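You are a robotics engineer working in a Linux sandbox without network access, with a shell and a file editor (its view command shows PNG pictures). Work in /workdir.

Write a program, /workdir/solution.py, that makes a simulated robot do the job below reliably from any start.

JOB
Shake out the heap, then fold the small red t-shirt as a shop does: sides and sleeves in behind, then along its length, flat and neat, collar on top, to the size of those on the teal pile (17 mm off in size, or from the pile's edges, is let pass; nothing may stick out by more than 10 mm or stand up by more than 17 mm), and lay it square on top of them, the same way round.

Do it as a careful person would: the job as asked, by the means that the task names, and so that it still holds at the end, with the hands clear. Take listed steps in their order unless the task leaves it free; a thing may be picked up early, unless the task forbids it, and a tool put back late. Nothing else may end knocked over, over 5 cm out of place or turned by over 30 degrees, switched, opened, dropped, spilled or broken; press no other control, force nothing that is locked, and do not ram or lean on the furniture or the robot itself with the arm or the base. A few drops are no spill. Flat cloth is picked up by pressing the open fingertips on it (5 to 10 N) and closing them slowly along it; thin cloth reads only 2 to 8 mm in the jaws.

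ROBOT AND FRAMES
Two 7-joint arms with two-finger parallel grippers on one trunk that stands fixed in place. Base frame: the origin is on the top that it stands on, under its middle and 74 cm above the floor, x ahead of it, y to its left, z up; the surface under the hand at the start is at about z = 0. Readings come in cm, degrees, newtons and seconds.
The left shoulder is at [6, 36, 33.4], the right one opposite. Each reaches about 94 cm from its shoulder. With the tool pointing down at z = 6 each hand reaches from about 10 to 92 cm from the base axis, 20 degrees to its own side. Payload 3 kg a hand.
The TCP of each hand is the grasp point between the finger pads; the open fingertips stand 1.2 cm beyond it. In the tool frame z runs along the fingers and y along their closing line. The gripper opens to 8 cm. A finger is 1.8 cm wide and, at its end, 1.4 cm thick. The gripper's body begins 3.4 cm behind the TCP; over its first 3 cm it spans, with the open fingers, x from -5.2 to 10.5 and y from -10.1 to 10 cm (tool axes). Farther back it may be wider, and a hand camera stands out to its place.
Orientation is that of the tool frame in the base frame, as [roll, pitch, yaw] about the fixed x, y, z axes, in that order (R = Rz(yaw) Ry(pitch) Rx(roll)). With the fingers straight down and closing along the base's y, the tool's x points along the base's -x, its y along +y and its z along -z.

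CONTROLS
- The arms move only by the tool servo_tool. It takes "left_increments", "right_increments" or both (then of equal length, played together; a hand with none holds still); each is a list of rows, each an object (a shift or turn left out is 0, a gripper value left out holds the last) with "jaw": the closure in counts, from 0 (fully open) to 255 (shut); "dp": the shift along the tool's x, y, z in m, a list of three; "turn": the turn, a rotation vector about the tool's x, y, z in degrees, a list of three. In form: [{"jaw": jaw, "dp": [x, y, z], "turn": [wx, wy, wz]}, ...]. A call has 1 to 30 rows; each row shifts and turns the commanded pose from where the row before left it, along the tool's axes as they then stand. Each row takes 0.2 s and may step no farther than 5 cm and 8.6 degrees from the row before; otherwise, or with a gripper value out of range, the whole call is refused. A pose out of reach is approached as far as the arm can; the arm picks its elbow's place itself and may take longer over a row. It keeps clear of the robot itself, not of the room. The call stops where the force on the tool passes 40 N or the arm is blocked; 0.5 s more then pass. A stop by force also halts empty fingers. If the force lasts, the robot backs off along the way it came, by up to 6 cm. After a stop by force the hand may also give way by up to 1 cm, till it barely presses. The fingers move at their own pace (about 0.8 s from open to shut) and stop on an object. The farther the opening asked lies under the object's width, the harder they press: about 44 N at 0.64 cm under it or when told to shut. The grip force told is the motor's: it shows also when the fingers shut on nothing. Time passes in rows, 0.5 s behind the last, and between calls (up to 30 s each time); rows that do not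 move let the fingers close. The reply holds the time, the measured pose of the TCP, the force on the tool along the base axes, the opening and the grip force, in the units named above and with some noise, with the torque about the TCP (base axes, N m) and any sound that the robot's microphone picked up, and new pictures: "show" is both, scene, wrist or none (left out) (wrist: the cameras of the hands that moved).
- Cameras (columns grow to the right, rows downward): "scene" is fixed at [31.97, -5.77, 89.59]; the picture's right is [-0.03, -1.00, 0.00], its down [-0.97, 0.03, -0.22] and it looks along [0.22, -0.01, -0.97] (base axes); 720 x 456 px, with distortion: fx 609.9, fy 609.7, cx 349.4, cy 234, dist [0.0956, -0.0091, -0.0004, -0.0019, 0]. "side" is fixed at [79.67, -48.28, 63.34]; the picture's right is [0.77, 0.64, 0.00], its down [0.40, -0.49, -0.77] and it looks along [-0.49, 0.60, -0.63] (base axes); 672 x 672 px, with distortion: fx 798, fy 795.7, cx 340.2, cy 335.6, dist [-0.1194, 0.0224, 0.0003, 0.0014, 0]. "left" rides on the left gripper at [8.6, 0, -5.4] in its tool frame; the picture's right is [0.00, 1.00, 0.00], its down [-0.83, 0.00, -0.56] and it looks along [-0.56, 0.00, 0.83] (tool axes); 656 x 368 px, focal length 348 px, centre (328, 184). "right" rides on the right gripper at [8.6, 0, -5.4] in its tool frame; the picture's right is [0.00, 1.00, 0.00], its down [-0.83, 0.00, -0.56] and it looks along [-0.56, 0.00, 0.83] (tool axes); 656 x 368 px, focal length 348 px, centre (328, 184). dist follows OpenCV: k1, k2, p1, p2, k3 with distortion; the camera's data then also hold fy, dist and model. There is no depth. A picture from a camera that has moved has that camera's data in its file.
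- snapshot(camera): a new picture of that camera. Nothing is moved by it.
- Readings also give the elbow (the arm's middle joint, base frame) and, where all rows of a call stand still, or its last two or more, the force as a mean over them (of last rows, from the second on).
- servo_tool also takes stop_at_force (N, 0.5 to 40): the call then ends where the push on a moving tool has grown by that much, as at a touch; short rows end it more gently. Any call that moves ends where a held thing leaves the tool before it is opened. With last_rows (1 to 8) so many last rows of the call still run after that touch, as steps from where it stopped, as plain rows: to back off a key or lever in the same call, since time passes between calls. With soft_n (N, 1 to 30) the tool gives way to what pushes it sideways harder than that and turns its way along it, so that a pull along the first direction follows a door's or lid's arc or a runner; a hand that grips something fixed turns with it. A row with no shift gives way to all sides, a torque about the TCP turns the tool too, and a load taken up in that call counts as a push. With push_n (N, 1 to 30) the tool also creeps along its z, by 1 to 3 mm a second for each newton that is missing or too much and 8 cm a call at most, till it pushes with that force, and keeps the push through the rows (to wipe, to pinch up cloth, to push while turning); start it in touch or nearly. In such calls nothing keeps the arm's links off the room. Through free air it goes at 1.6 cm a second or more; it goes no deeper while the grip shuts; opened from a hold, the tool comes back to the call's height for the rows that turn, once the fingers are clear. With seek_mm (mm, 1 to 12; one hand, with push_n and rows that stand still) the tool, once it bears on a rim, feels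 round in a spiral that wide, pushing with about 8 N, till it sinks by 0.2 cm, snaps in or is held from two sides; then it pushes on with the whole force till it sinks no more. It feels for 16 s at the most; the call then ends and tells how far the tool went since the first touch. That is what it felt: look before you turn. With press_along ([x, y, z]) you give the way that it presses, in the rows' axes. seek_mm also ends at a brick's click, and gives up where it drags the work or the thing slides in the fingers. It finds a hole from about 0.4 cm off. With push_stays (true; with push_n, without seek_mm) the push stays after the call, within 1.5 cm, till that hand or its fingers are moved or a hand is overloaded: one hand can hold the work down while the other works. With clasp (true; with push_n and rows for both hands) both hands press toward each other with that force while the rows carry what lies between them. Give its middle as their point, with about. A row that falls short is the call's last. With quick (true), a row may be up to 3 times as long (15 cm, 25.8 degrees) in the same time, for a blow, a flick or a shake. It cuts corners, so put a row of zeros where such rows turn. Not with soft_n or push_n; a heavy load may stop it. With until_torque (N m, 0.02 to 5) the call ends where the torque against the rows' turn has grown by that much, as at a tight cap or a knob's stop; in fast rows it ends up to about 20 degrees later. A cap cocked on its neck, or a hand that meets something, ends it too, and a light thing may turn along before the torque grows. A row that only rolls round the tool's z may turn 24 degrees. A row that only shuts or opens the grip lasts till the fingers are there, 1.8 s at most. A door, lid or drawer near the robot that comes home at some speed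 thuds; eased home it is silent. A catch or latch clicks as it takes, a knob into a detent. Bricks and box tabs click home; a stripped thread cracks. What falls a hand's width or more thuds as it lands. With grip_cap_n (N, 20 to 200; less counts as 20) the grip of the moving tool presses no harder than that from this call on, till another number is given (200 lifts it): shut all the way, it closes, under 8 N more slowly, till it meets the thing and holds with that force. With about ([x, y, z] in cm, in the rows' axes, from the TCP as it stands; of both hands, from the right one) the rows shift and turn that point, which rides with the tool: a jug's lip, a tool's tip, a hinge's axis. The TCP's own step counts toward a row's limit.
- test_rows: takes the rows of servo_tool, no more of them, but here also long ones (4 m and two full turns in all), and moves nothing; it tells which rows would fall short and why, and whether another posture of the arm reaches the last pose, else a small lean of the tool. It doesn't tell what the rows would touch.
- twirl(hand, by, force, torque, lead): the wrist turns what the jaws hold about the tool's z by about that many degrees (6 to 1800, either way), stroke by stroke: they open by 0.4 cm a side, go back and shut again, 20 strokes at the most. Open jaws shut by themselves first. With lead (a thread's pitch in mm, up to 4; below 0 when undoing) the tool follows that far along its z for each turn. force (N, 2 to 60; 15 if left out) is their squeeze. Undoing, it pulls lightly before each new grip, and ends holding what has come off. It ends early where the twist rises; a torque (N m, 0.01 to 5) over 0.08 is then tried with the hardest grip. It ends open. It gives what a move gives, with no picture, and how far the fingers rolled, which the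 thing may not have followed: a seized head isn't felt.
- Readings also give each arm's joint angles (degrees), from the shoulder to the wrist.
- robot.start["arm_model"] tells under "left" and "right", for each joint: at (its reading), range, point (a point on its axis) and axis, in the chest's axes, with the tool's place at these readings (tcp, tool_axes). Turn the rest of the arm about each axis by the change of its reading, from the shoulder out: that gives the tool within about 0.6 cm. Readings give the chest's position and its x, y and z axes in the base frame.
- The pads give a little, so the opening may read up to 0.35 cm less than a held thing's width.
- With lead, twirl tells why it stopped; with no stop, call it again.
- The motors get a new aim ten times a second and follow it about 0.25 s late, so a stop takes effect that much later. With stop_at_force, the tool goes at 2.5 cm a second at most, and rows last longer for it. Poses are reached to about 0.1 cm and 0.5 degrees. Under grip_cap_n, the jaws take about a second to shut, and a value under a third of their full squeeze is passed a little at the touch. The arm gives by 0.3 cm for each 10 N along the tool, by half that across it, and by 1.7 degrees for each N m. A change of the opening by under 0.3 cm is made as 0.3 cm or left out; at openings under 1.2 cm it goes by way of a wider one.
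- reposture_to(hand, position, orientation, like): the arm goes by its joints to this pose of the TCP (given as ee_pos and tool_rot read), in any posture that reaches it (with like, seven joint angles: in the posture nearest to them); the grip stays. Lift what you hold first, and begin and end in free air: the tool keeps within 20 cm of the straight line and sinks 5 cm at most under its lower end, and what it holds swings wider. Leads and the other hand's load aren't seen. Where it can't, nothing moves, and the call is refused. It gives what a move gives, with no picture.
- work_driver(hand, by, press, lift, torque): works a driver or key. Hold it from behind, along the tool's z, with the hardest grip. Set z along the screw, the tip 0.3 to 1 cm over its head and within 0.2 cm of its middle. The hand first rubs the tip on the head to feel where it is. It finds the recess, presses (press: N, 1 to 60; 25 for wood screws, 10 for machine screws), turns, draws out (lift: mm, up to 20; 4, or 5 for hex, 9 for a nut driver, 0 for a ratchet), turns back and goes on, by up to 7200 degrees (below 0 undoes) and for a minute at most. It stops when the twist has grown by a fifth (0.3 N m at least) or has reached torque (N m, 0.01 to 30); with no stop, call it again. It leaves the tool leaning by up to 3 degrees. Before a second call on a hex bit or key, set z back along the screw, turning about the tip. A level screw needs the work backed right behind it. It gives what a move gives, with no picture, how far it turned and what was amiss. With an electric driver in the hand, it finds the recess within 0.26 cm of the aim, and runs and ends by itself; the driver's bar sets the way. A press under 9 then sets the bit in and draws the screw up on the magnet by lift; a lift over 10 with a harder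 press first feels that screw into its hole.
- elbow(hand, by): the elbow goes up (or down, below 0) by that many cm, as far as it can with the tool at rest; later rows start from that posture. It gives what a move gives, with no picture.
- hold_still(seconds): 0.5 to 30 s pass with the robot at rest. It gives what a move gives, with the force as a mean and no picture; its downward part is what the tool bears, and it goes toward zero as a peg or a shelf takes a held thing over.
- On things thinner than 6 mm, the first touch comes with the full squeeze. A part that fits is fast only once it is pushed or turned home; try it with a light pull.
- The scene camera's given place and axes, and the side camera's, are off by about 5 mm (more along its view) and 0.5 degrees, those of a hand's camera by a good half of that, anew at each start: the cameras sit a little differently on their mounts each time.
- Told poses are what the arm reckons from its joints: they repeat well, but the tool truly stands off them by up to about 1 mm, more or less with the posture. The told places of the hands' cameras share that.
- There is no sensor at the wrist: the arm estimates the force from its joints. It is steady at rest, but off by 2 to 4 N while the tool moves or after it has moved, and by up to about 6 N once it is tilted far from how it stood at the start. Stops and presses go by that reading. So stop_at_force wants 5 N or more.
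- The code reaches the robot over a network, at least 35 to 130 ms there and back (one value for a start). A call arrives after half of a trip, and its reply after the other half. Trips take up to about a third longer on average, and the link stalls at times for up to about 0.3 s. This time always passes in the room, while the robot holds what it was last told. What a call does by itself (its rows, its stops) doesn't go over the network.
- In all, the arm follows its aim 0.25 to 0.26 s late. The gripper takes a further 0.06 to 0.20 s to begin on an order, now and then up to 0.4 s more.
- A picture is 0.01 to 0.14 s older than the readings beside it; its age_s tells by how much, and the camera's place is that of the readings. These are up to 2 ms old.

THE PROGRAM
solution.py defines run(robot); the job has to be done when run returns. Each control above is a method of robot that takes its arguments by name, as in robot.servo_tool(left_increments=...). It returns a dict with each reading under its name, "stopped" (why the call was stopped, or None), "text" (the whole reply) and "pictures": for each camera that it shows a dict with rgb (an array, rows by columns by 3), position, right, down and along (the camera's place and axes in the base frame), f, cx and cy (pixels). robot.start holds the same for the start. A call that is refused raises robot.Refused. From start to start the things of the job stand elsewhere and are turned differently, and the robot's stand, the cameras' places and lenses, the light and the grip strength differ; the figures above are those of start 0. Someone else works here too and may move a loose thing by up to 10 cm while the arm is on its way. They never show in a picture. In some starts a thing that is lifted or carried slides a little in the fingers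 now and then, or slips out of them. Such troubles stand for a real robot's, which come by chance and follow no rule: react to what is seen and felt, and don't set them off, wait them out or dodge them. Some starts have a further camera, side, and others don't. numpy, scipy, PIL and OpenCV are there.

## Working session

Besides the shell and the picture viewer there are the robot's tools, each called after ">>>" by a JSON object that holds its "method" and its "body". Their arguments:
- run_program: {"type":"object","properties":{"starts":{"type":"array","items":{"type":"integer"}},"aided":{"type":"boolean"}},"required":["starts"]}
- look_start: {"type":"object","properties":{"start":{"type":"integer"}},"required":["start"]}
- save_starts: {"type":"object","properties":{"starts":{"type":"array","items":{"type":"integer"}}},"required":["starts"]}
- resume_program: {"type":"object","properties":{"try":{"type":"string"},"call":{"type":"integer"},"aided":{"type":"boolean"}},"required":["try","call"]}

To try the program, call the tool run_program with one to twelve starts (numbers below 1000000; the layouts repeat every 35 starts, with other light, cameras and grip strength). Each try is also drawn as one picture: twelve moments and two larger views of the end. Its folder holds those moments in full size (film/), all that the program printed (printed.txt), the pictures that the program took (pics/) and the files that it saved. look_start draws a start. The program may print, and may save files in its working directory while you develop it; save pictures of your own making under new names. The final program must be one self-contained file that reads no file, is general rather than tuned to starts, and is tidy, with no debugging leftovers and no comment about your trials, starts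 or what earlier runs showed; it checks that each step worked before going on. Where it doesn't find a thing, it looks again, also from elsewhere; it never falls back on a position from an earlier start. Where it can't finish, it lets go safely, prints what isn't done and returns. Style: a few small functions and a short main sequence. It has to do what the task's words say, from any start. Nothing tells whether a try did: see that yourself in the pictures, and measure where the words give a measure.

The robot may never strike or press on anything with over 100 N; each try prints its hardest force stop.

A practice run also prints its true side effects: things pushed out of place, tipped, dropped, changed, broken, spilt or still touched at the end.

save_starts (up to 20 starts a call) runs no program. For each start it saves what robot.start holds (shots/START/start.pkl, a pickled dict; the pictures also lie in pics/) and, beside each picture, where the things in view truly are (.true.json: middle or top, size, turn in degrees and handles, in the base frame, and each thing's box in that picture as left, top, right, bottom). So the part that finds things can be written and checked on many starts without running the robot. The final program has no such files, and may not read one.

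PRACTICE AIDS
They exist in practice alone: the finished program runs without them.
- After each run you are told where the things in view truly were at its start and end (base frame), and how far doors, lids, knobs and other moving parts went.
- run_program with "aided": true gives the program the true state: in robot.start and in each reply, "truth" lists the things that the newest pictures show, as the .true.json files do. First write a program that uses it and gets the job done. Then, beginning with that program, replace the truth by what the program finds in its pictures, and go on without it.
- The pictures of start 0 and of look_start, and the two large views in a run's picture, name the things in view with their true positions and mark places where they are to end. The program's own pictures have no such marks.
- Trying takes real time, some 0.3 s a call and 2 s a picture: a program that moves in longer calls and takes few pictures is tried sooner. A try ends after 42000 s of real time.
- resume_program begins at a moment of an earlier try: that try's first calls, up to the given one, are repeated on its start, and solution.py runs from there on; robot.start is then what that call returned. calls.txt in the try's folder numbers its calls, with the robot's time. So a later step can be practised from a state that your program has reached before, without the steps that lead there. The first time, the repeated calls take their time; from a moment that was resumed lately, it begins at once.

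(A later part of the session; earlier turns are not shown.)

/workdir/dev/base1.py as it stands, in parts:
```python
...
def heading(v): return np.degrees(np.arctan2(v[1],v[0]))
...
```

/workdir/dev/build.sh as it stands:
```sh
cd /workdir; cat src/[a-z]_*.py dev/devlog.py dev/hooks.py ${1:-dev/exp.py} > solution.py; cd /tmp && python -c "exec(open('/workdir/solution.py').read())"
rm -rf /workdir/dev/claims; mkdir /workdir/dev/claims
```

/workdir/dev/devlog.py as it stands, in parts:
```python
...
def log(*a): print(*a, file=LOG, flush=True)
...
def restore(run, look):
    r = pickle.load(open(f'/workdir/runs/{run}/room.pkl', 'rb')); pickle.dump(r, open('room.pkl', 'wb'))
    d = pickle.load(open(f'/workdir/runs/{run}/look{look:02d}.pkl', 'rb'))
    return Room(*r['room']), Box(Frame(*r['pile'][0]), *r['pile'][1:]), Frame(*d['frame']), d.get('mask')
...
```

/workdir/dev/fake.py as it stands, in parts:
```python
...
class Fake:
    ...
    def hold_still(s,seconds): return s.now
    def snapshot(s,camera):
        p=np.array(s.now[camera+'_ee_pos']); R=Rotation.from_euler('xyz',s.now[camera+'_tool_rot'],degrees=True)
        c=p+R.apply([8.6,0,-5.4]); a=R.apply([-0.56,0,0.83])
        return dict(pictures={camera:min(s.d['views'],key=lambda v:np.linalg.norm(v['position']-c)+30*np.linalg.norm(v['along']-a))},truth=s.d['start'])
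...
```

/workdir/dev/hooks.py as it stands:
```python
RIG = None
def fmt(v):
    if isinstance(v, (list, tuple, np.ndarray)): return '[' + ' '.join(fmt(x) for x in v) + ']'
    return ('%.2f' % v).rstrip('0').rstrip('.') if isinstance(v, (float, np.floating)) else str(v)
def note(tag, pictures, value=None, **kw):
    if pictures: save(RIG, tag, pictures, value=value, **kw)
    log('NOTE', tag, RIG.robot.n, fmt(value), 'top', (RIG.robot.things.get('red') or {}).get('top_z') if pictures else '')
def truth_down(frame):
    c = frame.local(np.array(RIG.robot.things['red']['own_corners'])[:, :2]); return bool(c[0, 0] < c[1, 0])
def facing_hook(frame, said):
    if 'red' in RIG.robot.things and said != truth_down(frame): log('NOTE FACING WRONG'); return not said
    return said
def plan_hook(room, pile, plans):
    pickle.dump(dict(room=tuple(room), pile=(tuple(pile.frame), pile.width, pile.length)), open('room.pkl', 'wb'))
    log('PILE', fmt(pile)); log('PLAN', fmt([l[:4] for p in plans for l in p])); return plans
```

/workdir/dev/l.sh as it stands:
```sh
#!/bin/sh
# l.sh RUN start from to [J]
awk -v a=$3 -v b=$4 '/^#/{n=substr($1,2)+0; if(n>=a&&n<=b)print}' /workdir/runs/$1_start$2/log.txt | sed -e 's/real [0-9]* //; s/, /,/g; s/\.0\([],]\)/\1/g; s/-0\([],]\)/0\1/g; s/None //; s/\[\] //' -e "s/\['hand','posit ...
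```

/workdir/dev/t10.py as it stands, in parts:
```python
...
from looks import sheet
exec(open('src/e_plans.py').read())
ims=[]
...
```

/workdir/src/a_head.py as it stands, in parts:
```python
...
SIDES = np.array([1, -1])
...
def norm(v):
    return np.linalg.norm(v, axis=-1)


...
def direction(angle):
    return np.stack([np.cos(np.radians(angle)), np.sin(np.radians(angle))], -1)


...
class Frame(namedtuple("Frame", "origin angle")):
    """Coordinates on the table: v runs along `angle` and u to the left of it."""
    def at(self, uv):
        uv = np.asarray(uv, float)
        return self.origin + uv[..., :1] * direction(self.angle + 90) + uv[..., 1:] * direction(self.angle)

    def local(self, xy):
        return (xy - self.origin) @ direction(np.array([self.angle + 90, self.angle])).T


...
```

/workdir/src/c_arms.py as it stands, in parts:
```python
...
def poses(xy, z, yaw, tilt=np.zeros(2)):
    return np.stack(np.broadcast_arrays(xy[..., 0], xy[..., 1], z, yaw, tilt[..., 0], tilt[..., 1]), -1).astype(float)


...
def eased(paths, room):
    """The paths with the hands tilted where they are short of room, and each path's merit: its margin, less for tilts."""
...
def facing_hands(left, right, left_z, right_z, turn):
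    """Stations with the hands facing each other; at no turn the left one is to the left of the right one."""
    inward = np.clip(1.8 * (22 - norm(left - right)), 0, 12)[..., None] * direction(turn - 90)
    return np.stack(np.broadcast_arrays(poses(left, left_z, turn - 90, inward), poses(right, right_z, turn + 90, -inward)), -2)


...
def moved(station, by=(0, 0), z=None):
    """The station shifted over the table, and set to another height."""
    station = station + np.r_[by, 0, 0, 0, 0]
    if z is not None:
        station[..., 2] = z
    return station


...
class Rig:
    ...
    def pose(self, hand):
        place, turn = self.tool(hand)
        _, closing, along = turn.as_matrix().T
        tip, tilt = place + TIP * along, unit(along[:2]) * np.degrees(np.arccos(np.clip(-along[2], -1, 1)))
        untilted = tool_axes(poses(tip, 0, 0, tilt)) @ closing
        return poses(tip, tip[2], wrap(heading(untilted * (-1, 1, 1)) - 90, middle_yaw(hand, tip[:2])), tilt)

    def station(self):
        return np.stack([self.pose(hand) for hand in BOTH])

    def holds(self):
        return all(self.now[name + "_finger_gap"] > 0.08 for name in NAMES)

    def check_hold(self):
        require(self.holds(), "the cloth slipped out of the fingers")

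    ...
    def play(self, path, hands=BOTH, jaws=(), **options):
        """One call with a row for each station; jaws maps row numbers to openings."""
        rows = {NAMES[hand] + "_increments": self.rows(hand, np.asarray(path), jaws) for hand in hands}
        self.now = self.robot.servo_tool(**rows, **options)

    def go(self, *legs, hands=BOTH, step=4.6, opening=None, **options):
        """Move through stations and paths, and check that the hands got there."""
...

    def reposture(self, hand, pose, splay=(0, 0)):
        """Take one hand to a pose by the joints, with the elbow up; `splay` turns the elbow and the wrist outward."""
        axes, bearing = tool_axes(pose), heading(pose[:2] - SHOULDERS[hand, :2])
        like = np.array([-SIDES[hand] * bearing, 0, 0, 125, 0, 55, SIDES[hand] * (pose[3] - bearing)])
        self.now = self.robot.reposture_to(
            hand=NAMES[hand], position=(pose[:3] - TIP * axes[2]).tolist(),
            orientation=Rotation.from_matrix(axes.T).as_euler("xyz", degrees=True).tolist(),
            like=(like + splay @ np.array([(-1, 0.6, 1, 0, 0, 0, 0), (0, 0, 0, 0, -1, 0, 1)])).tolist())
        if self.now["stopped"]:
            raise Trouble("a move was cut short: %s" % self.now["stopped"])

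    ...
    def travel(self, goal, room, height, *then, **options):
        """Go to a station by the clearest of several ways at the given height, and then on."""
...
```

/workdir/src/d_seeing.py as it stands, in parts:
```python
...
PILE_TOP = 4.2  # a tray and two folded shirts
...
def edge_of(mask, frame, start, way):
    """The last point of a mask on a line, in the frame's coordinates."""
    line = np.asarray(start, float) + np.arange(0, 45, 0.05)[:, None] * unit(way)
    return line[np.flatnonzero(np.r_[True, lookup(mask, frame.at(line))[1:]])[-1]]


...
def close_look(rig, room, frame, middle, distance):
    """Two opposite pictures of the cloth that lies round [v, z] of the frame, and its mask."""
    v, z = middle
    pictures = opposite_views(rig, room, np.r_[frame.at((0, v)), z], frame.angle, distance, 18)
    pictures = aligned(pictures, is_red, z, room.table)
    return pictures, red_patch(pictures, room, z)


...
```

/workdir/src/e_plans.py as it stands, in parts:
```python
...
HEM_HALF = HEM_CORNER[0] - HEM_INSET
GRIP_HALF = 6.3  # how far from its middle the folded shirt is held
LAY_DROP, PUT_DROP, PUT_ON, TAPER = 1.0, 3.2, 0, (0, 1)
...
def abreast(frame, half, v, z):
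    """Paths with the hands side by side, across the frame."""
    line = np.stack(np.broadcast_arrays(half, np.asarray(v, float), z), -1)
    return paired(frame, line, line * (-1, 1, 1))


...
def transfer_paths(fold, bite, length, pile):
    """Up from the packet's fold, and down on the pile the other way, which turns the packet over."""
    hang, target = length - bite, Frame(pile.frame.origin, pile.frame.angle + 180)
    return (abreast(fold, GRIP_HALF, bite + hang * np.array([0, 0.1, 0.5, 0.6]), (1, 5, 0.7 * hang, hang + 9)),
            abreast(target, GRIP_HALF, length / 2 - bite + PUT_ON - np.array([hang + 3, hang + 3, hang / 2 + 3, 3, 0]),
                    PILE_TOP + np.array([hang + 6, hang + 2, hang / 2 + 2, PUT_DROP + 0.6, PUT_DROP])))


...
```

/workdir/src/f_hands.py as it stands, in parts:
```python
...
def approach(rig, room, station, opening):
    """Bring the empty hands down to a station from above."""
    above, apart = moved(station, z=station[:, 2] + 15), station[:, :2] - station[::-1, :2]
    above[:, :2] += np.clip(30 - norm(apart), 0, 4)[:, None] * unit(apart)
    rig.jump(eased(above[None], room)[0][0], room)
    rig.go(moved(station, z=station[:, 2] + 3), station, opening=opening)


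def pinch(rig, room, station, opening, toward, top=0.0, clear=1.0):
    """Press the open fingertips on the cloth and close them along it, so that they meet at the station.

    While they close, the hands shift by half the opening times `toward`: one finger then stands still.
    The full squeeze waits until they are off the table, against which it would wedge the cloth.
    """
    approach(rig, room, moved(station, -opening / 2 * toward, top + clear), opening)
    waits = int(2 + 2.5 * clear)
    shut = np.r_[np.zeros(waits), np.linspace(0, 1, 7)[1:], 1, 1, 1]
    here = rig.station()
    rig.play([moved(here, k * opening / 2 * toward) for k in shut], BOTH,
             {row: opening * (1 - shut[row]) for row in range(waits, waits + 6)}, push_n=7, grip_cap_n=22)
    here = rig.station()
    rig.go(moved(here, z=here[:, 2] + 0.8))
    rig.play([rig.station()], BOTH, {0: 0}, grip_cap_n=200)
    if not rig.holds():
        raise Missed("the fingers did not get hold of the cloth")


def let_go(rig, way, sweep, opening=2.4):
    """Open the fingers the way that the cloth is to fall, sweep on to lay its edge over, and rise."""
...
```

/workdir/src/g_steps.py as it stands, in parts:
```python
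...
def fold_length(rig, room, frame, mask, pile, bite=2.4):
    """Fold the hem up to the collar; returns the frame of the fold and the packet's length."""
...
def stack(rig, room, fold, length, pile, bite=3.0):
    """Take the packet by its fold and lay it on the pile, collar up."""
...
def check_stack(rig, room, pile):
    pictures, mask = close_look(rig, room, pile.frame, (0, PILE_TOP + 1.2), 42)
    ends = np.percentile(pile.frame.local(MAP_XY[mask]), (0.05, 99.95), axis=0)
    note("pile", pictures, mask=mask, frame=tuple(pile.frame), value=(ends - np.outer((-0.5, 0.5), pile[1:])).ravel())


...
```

View /workdir/viz/a.jpg

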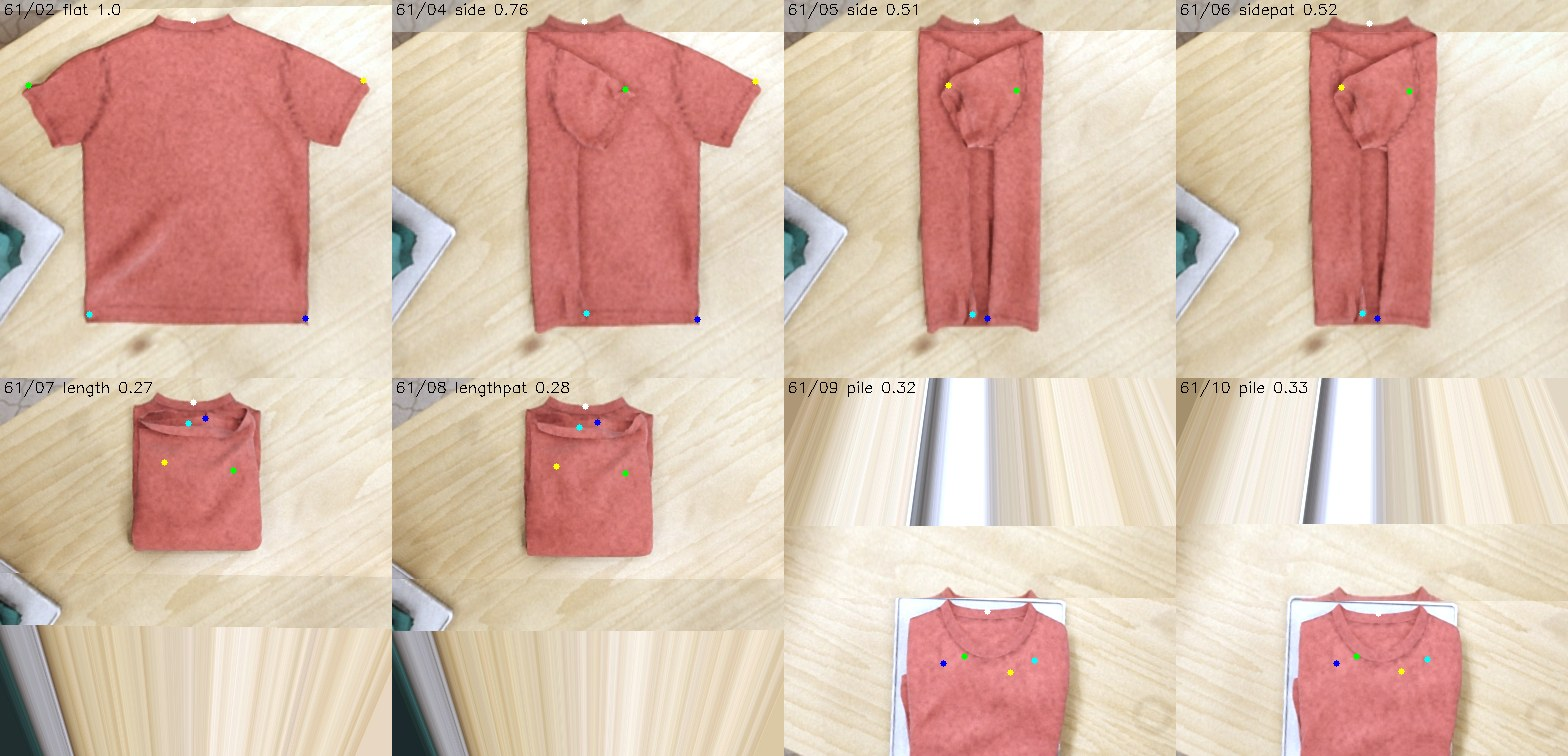

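```bash
cd /workdir && python dev/h.py 019 61/9 61/10 u='(-15,15)' v='(-16,16)' z=4.7
```

```text
(no output)
```

View /workdir/viz/a.jpg

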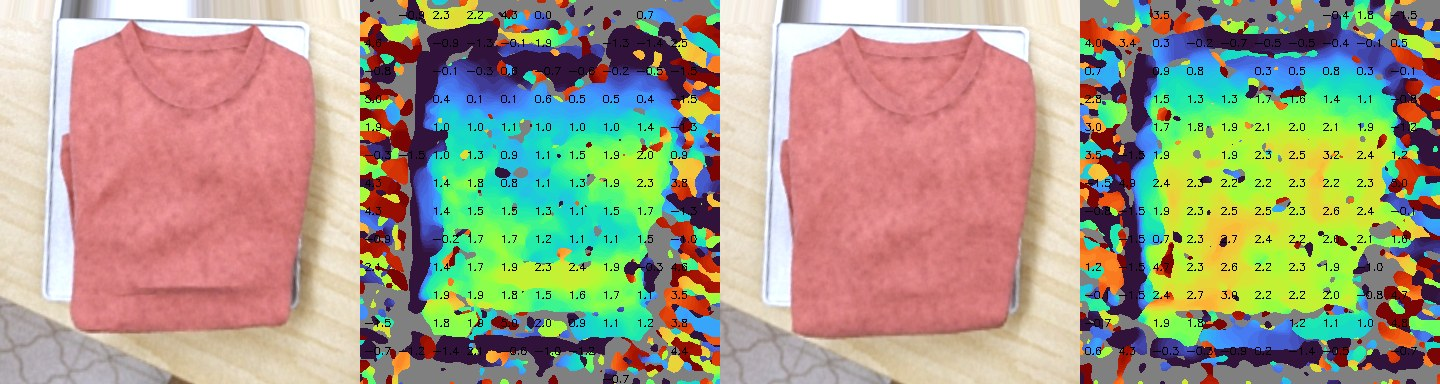

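View /workdir/runs/019_start61/film.png

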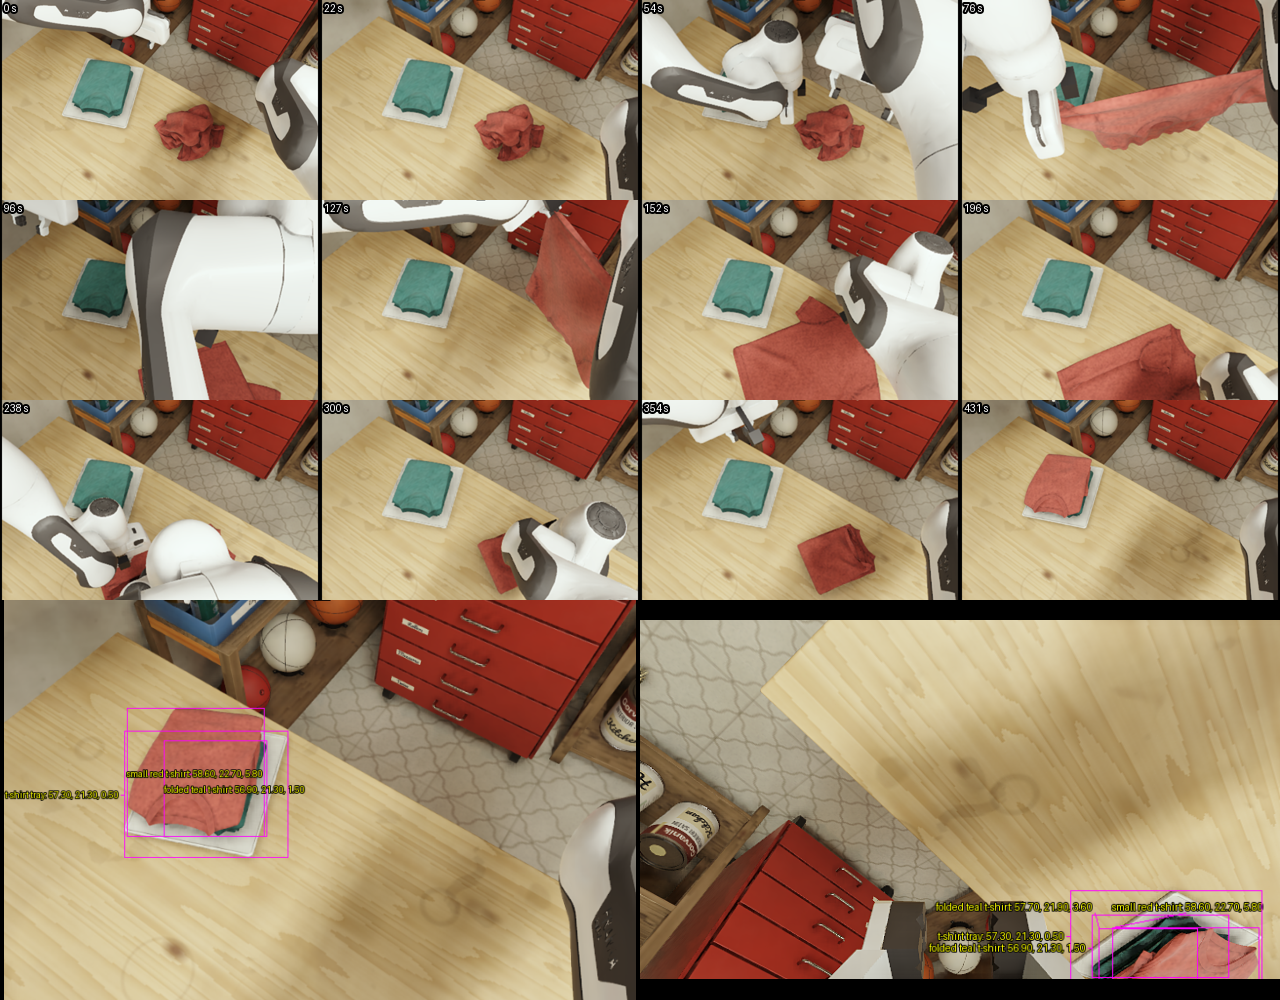

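```bash
cd /workdir && cat dev/e18.py; sh dev/l.sh 018 16 0 30 | cut -c1-200 | tail -22; sh dev/l.sh 019 61 127 137; sh dev/l.sh 019 61 165 176
```

```text
def experiment(rig):
    here0 = rig.station(); toward = unit(np.array([1.3, 0.45])); opening = 3.2
    def show(t): print(t, rig.station()[:, 2].round(2), rig.now['left_force'], rig.now['right_force'], rig.now['right_finger_gap'], rig.now['right_grasp_force'], np.round(rig.now['right_joint angles'], 1).tolist(), str(rig.now['stopped'])[:90])
    for trial in range(4):
        shut = np.r_[np.zeros(4), np.linspace(0, 1, 7)[1:], 1, 1]
        if trial in (1, 3):
            here = rig.station()
            rig.play([moved(here, k * opening / 2 * toward) for k in shut], BOTH, {row: opening * (1 - shut[row]) for row in range(4, 10)}, push_n=7, **({'grip_cap_n': 25} if trial == 3 else {})); show('one call')
        else:
            rig.play([rig.station()] * 5, push_n=7); show('pushed')
            here = rig.station()
            if trial == 0:
                for k in (0.33, 0.67, 1):
                    rig.play([moved(rig.station(), opening / 6 * toward)] * 2, BOTH, {0: opening * (1 - k)}); show('step')
            else:
                rig.play([moved(here, k * opening / 2 * toward) for k in shut[4:]], BOTH, {row: opening * (1 - shut[row + 4]) for row in range(6)}); show('plain')
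        rig.go(moved(here0, z=1.5), opening=3.2, step=0.6); rig.go(moved(here0, z=4), here0)
#1 clk 165.9 l [25.2,-9.2,0.3,-73.1,0,-0.2] F[1,1.4,6.2] g3.17 r [32.8,-34.7,0.5,107,-4.2,13.8] F[-0.4,0,2.6] g3.15 ['push_n'] 5 servo
#2 clk 167.4 l [25.7,-9.1,0.3,-73.1,0.1,-0.4] F[-1.4,-0.7,6.1] g2.09 r [33.3,-34.6,0.5,107,-4.1,13.8] F[-0.2,1.2,1.8] g2.17 2 servo
#3 clk 168.8 l [26.2,-8.8,0.3,-73.2,0.2,-0.4] F[-1.6,-0.1,6.7] g1.06 r [33.9,-34.4,0.5,107,-4,13.7] F[-0.1,1.8,3.7] g1.03 2 servo
#4 clk 169.8 l [26.7,-8.7,0.3,-73.1,0.1,-0.3] F[-1.8,0.8,6.2] g0.38 r [34.3,-34.2,0.5,107.1,-4,13.7] F[-2,1,0.6] g0.25 2 servo
#5 clk 171.1 l [25.1,-9,1.4,-73.1,-0.3,0.1] F[0.1,-1.7,2.9] g3.17 r [32.9,-34.9,1.5,107,-4.4,13.6] F[-0.2,-0.4,0.8] g3.25 4 servo
#6 clk 172.2 l [25,-9.1,0.9,-73.1,-0.4,0.1] F[0.5,-2.2,2.5] g3.17 r [33,-34.8,1,107.1,-4.1,14.2] F[-1.3,0.4,0.8] g3.25 2 servo
#7 clk 174.8 l [26.2,-8.8,0.4,-73.4,-0.7,-0.2] F[0.6,-1,3] g0.25 r [34.1,-34.2,0.5,107.1,-4.2,13.8] F[2.3,1.6,4.1] g0.21 stopped in row 11 (right hand): the force on the tool passed ['push_n'] 12 serv
#8 clk 175.9 l [25.1,-9.1,1.4,-73.4,-0.6,-0.2] F[-0.3,-0.8,2.1] g3.25 r [32.9,-34.9,1.4,107,-4.1,13.8] F[1.1,0.1,1.4] g3.19 3 servo
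#9 clk 176.9 l [25,-9,1.1,-73.5,-0.1,-0.1] F[-0.9,-0.5,1.7] g3.25 r [32.9,-34.9,1,107.1,-4.2,13.9] F[1.2,0.4,0.9] g3.19 2 servo
#10 clk 178.4 l [25.1,-9,0.4,-73.4,0,-0.1] F[1.1,-0.8,3.8] g3.25 r [32.9,-34.8,0.6,107,-4.1,13.8] F[0.8,0.5,3] g3.19 ['push_n'] 5 servo
#11 clk 180.6 l [26.6,-8.5,0.4,-72.9,0.4,-0.2] F[-2.7,-0.8,2.7] g0.27 r [34.4,-34.2,0.6,106.6,-4.1,13.8] F[-0.8,2.3,0.8] g0.21 8 servo
#12 clk 182.0 l [25.1,-9,1.4,-73.4,-0.6,0.1] F[-0.7,0.1,1.3] g3.15 r [32.9,-34.9,1.5,107.1,-4.1,13.8] F[0.8,0.9,1.9] g3.21 4 servo
#13 clk 182.9 l [25,-9.1,1,-73.4,-0.7,-0.2] F[0.4,-0.7,0.8] g3.15 r [32.8,-34.9,1,107,-4.6,14.2] F[1.6,0.7,1.7] g3.21 2 servo
#14 clk 186.4 l [26.6,-8.7,0.3,-73.3,-0.5,-0.6] F[-3.1,2.5,16.1] g0.17 r [34.3,-34.2,0.4,107.2,-4.3,13.9] F[-1.8,-1.8,26.3] g0.25 ['push_n','grip_cap_n'] 12 servo
#15 clk 188.2 l [25,-9,1.5,-73.2,-0.2,-0.1] F[0.4,1,1.4] g3.17 r [32.9,-34.8,1.5,107.2,-4.3,13.9] F[-0.2,-1.1,-0.2] g3.23 4 servo
#16 clk 189.3 l [25.1,-9.1,1,-73.2,-0.2,-0.1] F[0.1,-1.1,1.4] g3.17 r [33,-34.9,1,106.7,-4.2,13.9] F[-0.8,1.4,3] g3.23 2 servo
#128 clk 274.8 l [42.5,57,32,-45.1,0.1,0.1] F[0.1,-1.6,-0.1] g2.05 r [18.3,-7,16,49.3,-8.3,-9.8] F[0.2,0.7,0.2] g1.98 repos
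#129 clk 277.6 l [32.1,8.5,16,-130.8,-7.9,-8.9] F[0.2,-0.8,0.2] g2.05 r [18.3,-6.9,16.1,49.2,-8.3,-9.8] F[0.3,0.8,0.2] g1.98 repos
#130 clk 279.6 l [29.4,5.5,1,-130.8,-7.8,-9.2] F[0.4,1.2,1.2] g3.65 r [21,-3.9,1,49,4.2,5.2] F[0.4,1.7,-0.7] g3.58 4 servo
#131 clk 282.8 l [30.7,4.2,0.6,-131,-7.8,-9.3] F[-1.3,0.2,8.2] g0.26 r [22.3,-5,0.5,49.2,4.4,5.1] F[1,2.3,7.5] g0.19 ['push_n','grip_cap_n'] 13 servo
#132 clk 283.6 l [30.6,4.3,1.2,-131,-7.9,-9.2] F[2.3,-2,-0.9] g0.26 r [22.4,-5.1,1.1,49.2,4.4,5.1] F[1,1.9,0.9] g0.22 1 servo
#133 clk 284.4 l [30.6,4.3,1.2,-131,-7.9,-9.2] F[1.8,-2.1,-1] g0.26 r [22.4,-5.1,1.1,49.2,4.4,5.1] F[0.7,1.8,0.5] g0.22 ['grip_cap_n'] 1 servo
#134 clk 293.4 l [57.9,-18.9,2.2,-130.5,-7.6,-9.3] F[0.4,-0.3,-0.2] g0.26 r [49.5,-28.6,2.2,49.1,7.7,9.1] F[1.6,2.4,0.6] g0.22 30 servo
#135 clk 295.1 l [59,-19.9,2.2,-130.6,-7.8,-9.1] F[-0.4,0.4,0] g2.37 r [50.9,-29.8,2.2,49.1,7.5,9.1] F[0.3,1.3,-0.3] g2.4 9 servo
#136 clk 296.7 l [57.1,-16.4,18,-130.6,-7.7,-9.2] F[-0.7,0.2,-0.6] g2.37 r [49,-26.3,18,49,7.7,9.1] F[-0.1,2.4,-0.6] g2.4 4 servo
#137 clk 300.2 l [42.4,57,32,-45.2,0.1,0] F[0.4,0.9,-0.2] g2.37 r [49,-26.3,18,49.1,7.6,9.1] F[0,2.4,-0.2] g2.4 repos
#166 clk 356.3 l [52.3,12,39.1,60.2,-0.4,-0.8] F[1.6,1.6,-1.4] g1.98 r [34.7,-21.3,17.5,50,-5.2,-6.2] F[0,1.7,0.2] g2.02 repos
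#167 clk 361.4 l [48,-5.5,17.5,-130.2,-8,-9.1] F[0,-0.5,3.1] g1.98 r [34.7,-21.3,17.5,50,-5.3,-6.1] F[0.1,1.7,0.1] g2.02 repos
#168 clk 362.8 l [45.6,-8.6,2.5,-130.2,-7.5,-9.3] F[0.3,0.7,1.1] g4.48 r [37.3,-18.2,2.6,49.8,7.9,8.9] F[-0.9,1,0.2] g4.51 4 servo
#169 clk 366.2 l [47.1,-10.4,1.2,-130.2,-7.4,-9.2] F[-1,-0.1,6.1] g0.51 r [39.2,-19.4,1.1,49.6,7.8,9.3] F[-0.2,2.2,6.6] g0.61 ['push_n','grip_cap_n'] 14 servo
#170 clk 366.9 l [47,-10.3,1.6,-130.2,-7.5,-9.2] F[0.4,-0.5,0.4] g0.51 r [39.2,-19.4,1.7,49.5,7.8,9.3] F[0,1.6,0.7] g0.58 1 servo
#171 clk 367.7 l [47,-10.3,1.6,-130.2,-7.5,-9.3] F[0.4,-0.4,0.2] g0.51 r [39.2,-19.4,1.7,49.5,7.8,9.3] F[0,1.6,0.7] g0.58 ['grip_cap_n'] 1 servo
#172 clk 371.7 l [55.9,-17.6,28.1,-130.5,-7.9,-9] F[-0.5,-1.3,0.3] g0.51 r [47.7,-27,28.1,49.6,7.9,9.1] F[1.1,2.5,-1.4] g0.58 13 servo
#173 clk 377.0 l [42.7,23.9,29.2,-73.5,-6.3,-9.4] F[1.8,-0.9,0.1] g0.48 r [46.3,11.9,29.2,106.4,-3.4,11.4] F[-1.3,2.2,-0.4] g0.58 16 servo
#174 clk 381.9 l [63.9,30.5,8,-73.3,3.4,-11.4] F[-0.2,-2.3,-0.3] g0.48 r [67.4,18.1,7.9,106.6,3.4,18.7] F[0,2.7,-0.4] g0.58 21 servo
#175 clk 385.0 l [65.3,30.9,16,-73.3,3.3,-11.4] F[0.6,1.6,0.1] g2.94 r [68.8,18.7,16,106.6,3.5,18.6] F[-1.1,3.1,-0.2] g2.98 9 servo
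#176 clk 389.7 l [65.3,30.9,16,-73.3,3.3,-11.4] F[0.5,0.3,-0.2] g2.94 r [47.4,-43.2,31.9,45,0,0] F[0.8,2.6,-0.4] g2.98 repos
```

```bash
cd /workdir && python - <<'E'
import re
def sub(f,a,b):
    s=open(f).read(); assert a in s,(f,a); open(f,'w').write(s.replace(a,b))
sub('src/c_arms.py','''    inward = np.clip(1.8 * (22 - norm(left - right)), 0, 12)[..., None] * direction(turn - 90)
    return np.stack(np.broadcast_arrays(poses(left, left_z, turn - 90, inward), poses(right, right_z, turn + 90, -inward)), -2)''',
'''    return np.stack(np.broadcast_arrays(poses(left, left_z, turn - 90), poses(right, right_z, turn + 90)), -2)''')
sub('src/c_arms.py','''    def reposture(self, hand, pose, splay=(0, 0)):
        """Take one hand to a pose by the joints, with the elbow up; `splay` turns the elbow and the wrist outward."""''',
'''    def reposture(self, hand, pose):
        """Take one hand to a pose by the joints, with the elbow up."""''')
sub('src/c_arms.py','''        like = np.array([-SIDES[hand] * bearing, 0, 0, 125, 0, 55, SIDES[hand] * (pose[3] - bearing)])
''','')
sub('src/c_arms.py','''like=(like + splay @ np.array([(-1, 0.6, 1, 0, 0, 0, 0), (0, 0, 0, 0, -1, 0, 1)])).tolist())''',
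'''like=np.array([-SIDES[hand] * bearing, 0, 0, 125, 0, 55, SIDES[hand] * (pose[3] - bearing)]).tolist())''')
sub('src/e_plans.py','GRIP_HALF = 6.3','GRIP_HALF = 6.8')
s=open('src/f_hands.py').read()
a=s.index('    The full squeeze waits'); b=s.index('    if not rig.holds():\n        raise Missed')
s=s[:a]+'''    """
    approach(rig, room, moved(station, -opening / 2 * toward, top + clear), opening)
    rig.play([rig.station()] * int(4 + 3 * clear), push_n=7)
    here, shut = rig.station(), np.linspace(0, 1, 7)[1:]
    rig.play([moved(here, k * opening / 2 * toward) for k in np.r_[shut, 1, 1]], BOTH, dict(enumerate(opening * (1 - shut))))
'''+s[b:]
open('src/f_hands.py','w').write(s)
E
cat > dev/e22.py <<'E'
def stack_b(rig, room, fold, length, pile, mask, bite, tilt, drop, sweep, drag=2):
    edge = np.mean([edge_of(mask, fold, (side * GRIP_HALF, 10), (0, 1))[1] for side in SIDES])
    hang = edge - bite
    source = Frame(fold.at((0, hang)), fold.angle + 180)
    lift = abreast(source, GRIP_HALF, hang * np.array([0, 0.1, 0.5, 0.6]), (1, 5, 0.7 * hang, hang + 9))
    put = abreast(pile.frame, GRIP_HALF, hang - length / 2 - np.array([hang + drag, hang + drag, hang / 2 + drag, 3, 0]),
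                  PILE_TOP + np.array([hang + 6, hang + 2, hang / 2 + 2, drop + 0.6, drop]))
    put[..., 4:] -= tilt * np.array([0, 0, 0.4, 0.9, 1])[:, None, None] * direction(pile.frame.angle)
    (lift, lifting), (put, putting) = (eased(paths, room) for paths in (lift, put))
    way = np.minimum(lifting, putting).argmax(); log('NOTE merits', lifting, putting)
    pinch(rig, room, lift[way, 0], bite + 1.2, direction(source.angle), 1, 2.5)
    rig.go(lift[way, 1:], step=2.5)
    rig.travel(put[way, 0], room, length + 6, step=3)
    rig.check_hold()
    rig.robot.snapshot(camera='scene')
    rig.go(put[way, 1:], step=1.6)
    rig.check_hold()
    let_go(rig, direction(pile.frame.angle), sweep, 3)

def experiment(rig):
    global RIG, CREASE
    RIG = rig
    room, pile, frame, mask = restore('019_start61', 6)
    CREASE = 1.0
    fold, length = fold_length(rig, room, frame, mask, pile)
    pictures, mask = close_look(rig, room, fold, (11, 1.2), 42)
    stack_b(rig, room, fold, length, pile, mask, 5.0, 0, 3.0, 3)
    check_stack(rig, room, pile)
E
sh dev/build.sh dev/e22.py
```

```text
(no output)
```

>>> {"method": "resume_program", "body": {"try": "019_start61", "call": 127, "aided": true}}

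```text
start 61: the program ran to its end; ended at 350 s after 32 calls; force stops 0; side effects: none; picture: runs/022_start61/film.png
truly, at the start (base frame, cm): small red t-shirt middle [55.9, -14.2, 3.1], its own corners (two of the hem, then the upper outer ends) [[59.2, -14.2, 0.8], [57.1, -12.7, 0.1], [53.4, -4.1, 0.1], [54.9, -24.5, 0.2]], the middle of its top edge [51.1, -14.3, 0.2], 21% lying open; folded teal t-shirt middle [57.7, 21.9, 3.6], turned 105.0 degrees; folded teal t-shirt middle [56.9, 21.3, 1.5], turned 103.0 degrees; t-shirt tray middle [57.3, 21.3, 0.5], turned 104.0 degrees
truly, at the end (base frame, cm): small red t-shirt middle [60.7, 25.4, 6.1], its own corners (two of the hem, then the upper outer ends) [[49.2, 18.1, 6.3], [48.9, 20.6, 6.3], [61.4, 30.2, 9.3], [60.3, 25.8, 9.7]], the middle of its top edge [58.4, 32.5, 3.6], 32% lying open; folded teal t-shirt middle [57.7, 21.9, 3.6], turned 105.0 degrees; folded teal t-shirt middle [56.9, 21.3, 1.5], turned 103.0 degrees; t-shirt tray middle [57.3, 21.3, 0.5], turned 104.0 degrees
```

```bash
cd /workdir; grep NOTE runs/022_start61/log.txt; sh dev/l.sh 022 61 0 40 | cut -c1-170; ls runs/022_start61/pics
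```

```text
NOTE length 14 [[18.15 17.85 17.9 17.65 17.7 17.75 17.65] 0.09 21.12] top 3.6
NOTE merits [-2.26  1.91] [-8.36  1.71]
NOTE pile 32 [-2.23 -3.62 -0.57 0.66] top 10.0
#1 clk 274.7 l [42.5,56.9,32.1,-45.1,0.1,0.1] F[0.1,-1.6,0.1] g2.05 r [18,-7.3,16,49.3,-6.5,-7.6] F[0.3,0.9,0.1] g1.98 repos
#2 clk 278.4 l [32.3,8.9,16,-130.8,-0.1,0] F[1.8,-1.7,1.4] g2.05 r [18,-7.3,16,49.3,-6.6,-7.7] F[0.4,1,0.1] g1.98 repos
#3 clk 279.8 l [29.8,5.9,1,-130.8,0.3,0] F[1.2,0.3,-1.8] g3.65 r [20.7,-4.4,1,49.1,0,0] F[0.4,1.2,0.3] g3.58 4 servo
#4 clk 281.8 l [29.8,5.8,0.4,-130.8,0.6,-0.4] F[0.7,1.9,7.3] g3.65 r [20.7,-4.2,0.4,49.1,0.3,-0.1] F[0,1,6.7] g3.58 ['push_n'] 7 servo
#5 clk 284.0 l [31.1,4.7,0.5,-130.9,0.4,-0.1] F[-0.5,-1,6.4] g0.64 r [22,-5.3,0.5,49.1,0.3,0.2] F[-1.8,3,8.4] g0.61 8 servo
#6 clk 290.7 l [58.2,-18.6,3.1,-130.7,-8.3,-9.3] F[0.6,0.2,0.4] g0.26 r [49.5,-29.3,3.3,49,-0.2,-0.1] F[0,2.1,0] g0.22 30 servo
#7 clk 291.5 l [58.5,-19,2.3,-130.6,-9.3,-10.5] F[1.3,1.1,0] g0.26 r [49.7,-29.4,2.3,49.4,0.1,0.1] F[1,2.4,1.7] g0.22 1 servo
#8 clk 294.0 l [61.4,-21.5,10.2,-130.6,-9.3,-10.5] F[1.4,-0.3,-1.1] g2.4 r [52.6,-31.9,10.2,49.3,0.1,0.2] F[1.3,1.4,0.7] g2.46 9 servo
#9 clk 295.1 l [59.4,-18.1,18.1,-130.6,-9.1,-10.6] F[-0.1,0,-0.3] g2.4 r [50.7,-28.3,18,49.3,0.1,0.2] F[0.3,1.1,0.2] g2.46 2 servo
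#10 clk 298.0 l [42.4,57,32,-44.8,0.1,-0.2] F[2.1,0.3,0.2] g2.4 r [50.6,-28.3,18,49.3,0.1,0.2] F[0.2,0.9,0.3] g2.46 repos
#11 clk 300.6 l [42.4,57,32,-45,0,-0.1] F[0.9,0,1.1] g2.4 r [53.4,-23.6,33.5,139.3,6.1,-4.9] F[0.6,1.5,-0.1] g2.46 repos
#13 clk 305.6 l [42.4,57,32,-45,0,-0.1] F[1.2,0.4,0.9] g2.4 r [45.3,-16.6,33.5,-40.7,-6.1,5] F[-0.2,2.3,0.7] g2.46 repos
#16 clk 310.9 l [42.4,57,32,-45,0,-0.1] F[1,1.1,0.2] g2.4 r [53.5,-23.9,33.4,139,6,-5.4] F[1.2,0.3,-0.1] g2.46 repos
#18 clk 313.6 l [42.4,57,32,-45,0,-0.1] F[1.1,1.1,0.2] g2.4 r [48.2,-33.6,18.5,49.1,-0.1,0] F[-0.4,1.4,1] g2.46 repos
#19 clk 316.7 l [62.3,-17.2,18.5,-130.8,-9.1,-10.5] F[-1.8,-0.3,0.3] g2.4 r [48.2,-33.6,18.5,49.1,-0.1,0] F[-0.1,1.7,0.8] g2.46 repos
#20 clk 318.3 l [59.7,-20.3,3.5,-130.7,-9.2,-10.7] F[2.1,-1.1,-0.5] g6.21 r [50.8,-30.5,3.5,49.2,0.1,0.2] F[-0.1,0.6,-0.2] g6.24 4 servo
#21 clk 321.1 l [59.3,-20.7,1,-130.7,-9.3,-10.5] F[0.2,1,4.9] g6.21 r [50.8,-30.5,1.3,49.2,0.1,0.2] F[0.8,1.7,1.3] g6.24 ['push_n'] 11 servo
#22 clk 324.0 l [57,-18.8,1.1,-130.9,-9,-10.7] F[3,-1.8,5.9] g0.7 r [48.5,-28.5,1.3,49.5,0.3,0.3] F[0,-0.1,1.9] g0.61 8 servo
#23 clk 326.9 l [50.1,-12.1,24.3,-130.8,-6.6,-7.3] F[-0.1,-0.3,-1.6] g0.61 r [41.3,-22.2,24.5,49,-0.2,0.1] F[0.4,0.9,-0.7] g0.61 11 servo
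#24 clk 331.7 l [68.3,31.9,25.7,-74.8,0,0] F[0.8,-0.1,0.1] g0.51 r [72,18.8,25.8,105.3,27,17.1] F[1.3,1.7,-0.4] g0.51 21 servo
#26 clk 336.0 l [51.3,26.9,7.3,-74,-9.8,-17.5] F[1.1,-1.5,0.7] g0.51 r [54.8,13.9,7.2,105.8,-0.3,0.1] F[0.2,1.6,0.3] g0.51 18 servo
#27 clk 338.4 l [46.1,25.5,15.3,-74,-9.7,-17.4] F[-0.5,-2.2,1.5] g3.01 r [49.6,12.5,15.1,105.8,-0.2,0.2] F[0.8,0.9,-1.4] g3.01 9 servo
#28 clk 340.8 l [46.1,25.5,15.2,-74.1,-9.8,-17.5] F[-0.1,-1.3,0.9] g3.01 r [47.3,-43.3,32,44.9,-0.1,-0.1] F[0.3,2.4,-0.5] g3.01 repos
#29 clk 344.3 l [52.9,20.4,37.7,15.4,-7.5,-2.1] F[2.7,-0.6,-1.6] g3.01 r [47.3,-43.3,32,45,-0.1,-0.1] F[0.3,2.3,-0.6] g3.01 repos
#31 clk 349.4 l [63.2,23.4,37.7,-164.5,7.7,2] F[1,0.3,-0.4] g3.01 r [47.3,-43.3,32,45,-0.1,-0.1] F[0.3,2.5,-0.5] g3.01 repos
158_right.json
158_right.png
172_right.json
172_right.png
174_right.json
174_right.png
175_right.json
175_right.png
177_right.json
177_right.png
186_scene.json
186_scene.png
191_left.json
191_left.png
194_left.json
194_left.png
```

View /workdir/runs/022_start61/film.png

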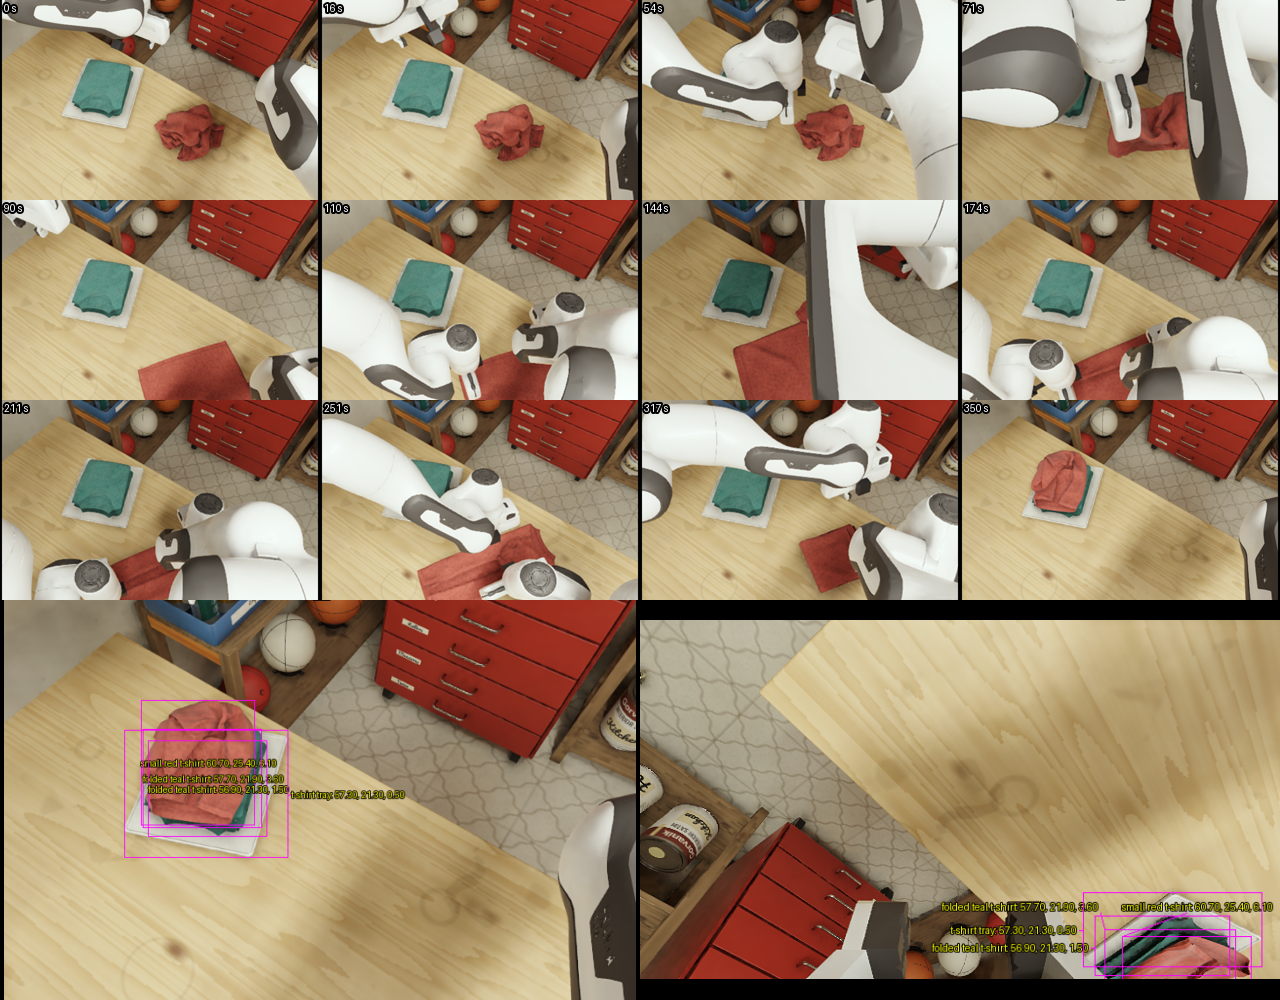

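```bash
cd /workdir && sed -i 's/np.r_\[shut, 1, 1\]\], BOTH/np.r_[shut, 1, 1, 1]], BOTH/' src/f_hands.py && cat > dev/e23.py <<'E'
def probe(rig, tag, cams=('scene',)):
    for c in cams: rig.robot.snapshot(camera=c)
    s = rig.station(); fr = Frame(s[:, :2].mean(0), heading(s[0, :2] - s[1, :2]) - 90); t = rig.robot.things['red']
    P = np.array(t['own_corners'] + [t['neck']])
    log('NOTE', tag, rig.robot.n, 'z', fmt(s[0, 2]), fmt(np.c_[fr.local(P[:, :2]), P[:, 2]].round(1)))

def experiment(rig):
    global RIG, CREASE
    RIG = rig
    room, pile, frame, mask = restore('019_start61', 6)
    fold, length = fold_length(rig, room, frame, mask, pile)
    bite = 3
    (lift, lifting), (put, putting) = (eased(paths, room) for paths in transfer_paths(fold, bite, length, pile))
    way = np.minimum(lifting, putting).argmax()
    pinch(rig, room, lift[way, 0], bite + 1.5, direction(fold.angle), 1, 1.5)
    probe(rig, 'pinched')
    for s in lift[way, 1:]:
        rig.go(s, step=2.5); probe(rig, 'lift')
    rig.robot.hold_still(seconds=2); probe(rig, 'wait', ('left', 'right', 'scene'))
    rig.travel(put[way, 0], room, length + 6, step=3); probe(rig, 'over')
    p = put[way]
    for s in (p[1], 0.75 * p[1] + 0.25 * p[2], (p[1] + p[2]) / 2, p[2], (p[2] + p[3]) / 2, p[3], p[4]):
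        rig.go(s, step=1.6); probe(rig, 'put')
    let_go(rig, -direction(pile.frame.angle), 0, 3)
    check_stack(rig, room, pile)
E
sh dev/build.sh dev/e23.py
```

```text
(no output)
```

>>> {"method": "resume_program", "body": {"try": "019_start61", "call": 127, "aided": true}}

```text
start 61: the program ran to its end; ended at 354 s after 51 calls; force stops 0; side effects: none; picture: runs/023_start61/film.png
truly, at the start (base frame, cm): small red t-shirt middle [55.9, -14.2, 3.1], its own corners (two of the hem, then the upper outer ends) [[59.2, -14.2, 0.8], [57.1, -12.7, 0.1], [53.4, -4.1, 0.1], [54.9, -24.5, 0.2]], the middle of its top edge [51.1, -14.3, 0.2], 21% lying open; folded teal t-shirt middle [57.7, 21.9, 3.6], turned 105.0 degrees; folded teal t-shirt middle [56.9, 21.3, 1.5], turned 103.0 degrees; t-shirt tray middle [57.3, 21.3, 0.5], turned 104.0 degrees
truly, at the end (base frame, cm): small red t-shirt middle [57.4, 22.3, 5.9], its own corners (two of the hem, then the upper outer ends) [[51.2, 12.5, 5.1], [47.3, 27.3, 5.0], [53.5, 17.1, 6.8], [51.5, 24.9, 5.8]], the middle of its top edge [45.6, 20.4, 4.0], 30% lying open; folded teal t-shirt middle [57.7, 21.9, 3.6], turned 105.0 degrees; folded teal t-shirt middle [56.9, 21.3, 1.5], turned 103.0 degrees; t-shirt tray middle [57.3, 21.3, 0.5], turned 104.0 degrees
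```

```bash
cd /workdir; grep NOTE runs/023_start61/log.txt; ls runs/023_start61/pics | grep png | tr '\n' ' '
```

```text
NOTE length 13 [[17.95 17.7 17.65 17.65 17.7 17.9 17.5] -0.18 21.52] top 3.7
NOTE pinched 19 z 1.03 [[-1.4 17.2 0.4] [1.3 16.7 0.9] [-5.3 9.4 1.2] [4.6 10.3 1.5] [0.6 18.9 0.2]]
NOTE lift 21 z 4.8 [[-1.4 15.7 0.4] [1.2 15.2 0.8] [-5.3 7.8 1.2] [4.7 8.8 1.5] [0.6 17.3 0.2]]
NOTE lift 23 z 13.01 [[-1.4 8.5 0.3] [1.2 8.3 0.3] [-5.1 1.3 2.3] [5 2.7 2.1] [0.6 10.1 0.2]]
NOTE lift 25 z 27.56 [[-5.8 1.3 8.6] [5.3 1.3 8.8] [-4.8 -0.4 14.6] [4.8 0.8 14] [1.6 -0.9 5.7]]
NOTE wait 29 z 27.56 [[-5.8 1.2 8.6] [5.3 1.3 8.8] [-4.8 -0.7 14.6] [4.8 0.8 14] [1.6 -1.3 5.7]]
NOTE over 31 z 28.61 [[-6.3 0.8 9.6] [6.9 0.7 9.5] [-3.5 -0.7 14.5] [4.4 0.8 14.5] [1.7 -2 6.9]]
NOTE put 33 z 24.64 [[-6.2 1.1 5.5] [7.1 0.7 5.5] [-3.3 -0.5 10.5] [4.4 0.8 10.4] [1.8 -1.7 2.9]]
NOTE put 35 z 22.39 [[-6.3 -0.3 3.5] [7.3 -0.2 3.5] [-3.3 -0.9 8.2] [4.3 0.4 8] [2 -3.1 0.8]]
NOTE put 37 z 20.07 [[-6.7 -2.1 2.5] [7.4 -1.9 2] [-3.3 -3.1 6.3] [4.4 -1.7 6] [2 -6.6 0.2]]
NOTE put 39 z 15.51 [[-7.1 -6.5 2.6] [7.3 -6.4 1.8] [-3.4 -7.9 5.3] [4.3 -6.6 5] [1.7 -12.2 0.2]]
NOTE put 41 z 11.71 [[-6.8 -11.5 2.6] [7.4 -11.2 1.8] [-3.3 -12 5.7] [4.6 -11 5.2] [1.9 -16.5 0.2]]
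NOTE put 43 z 8.03 [[-7.1 -15.9 4.5] [7.9 -15.6 3.4] [-3.4 -13.4 6.7] [4.7 -13 5.7] [1.7 -18.2 1.6]]
NOTE put 45 z 7.38 [[-7.2 -16.9 5.1] [8.1 -16.8 5] [-3.4 -13.5 6.8] [4.7 -13.3 5.8] [1.9 -20.2 4]]
NOTE pile 51 [-2.2 0.54 1.25 1.15] top 8.1
159_right.png 171_right.png 173_right.png 180_scene.png 182_scene.png 184_scene.png 186_scene.png 188_left.png 189_right.png 190_scene.png 192_scene.png 194_scene.png 196_scene.png 198_scene.png 200_scene.png 202_scene.png 204_scene.png 206_scene.png 210_left.png 212_left.png 
```

```bash
cd /workdir && python - <<'E'
import cv2,numpy as np
d='runs/023_start61/pics/'
ims=[cv2.resize(cv2.imread(d+f+'.png'),(520,330)) for f in '182_scene 184_scene 186_scene 188_left 189_right 192_scene 196_scene 200_scene 206_scene'.split()]
cv2.imwrite('viz/b.jpg',np.vstack([np.hstack(ims[i:i+3]) for i in (0,3,6)]))
E
python dev/h.py 023 61/1 u='(-15,15)' v='(-16,16)' z=4.7 n=2
```

```text
(no output)
```

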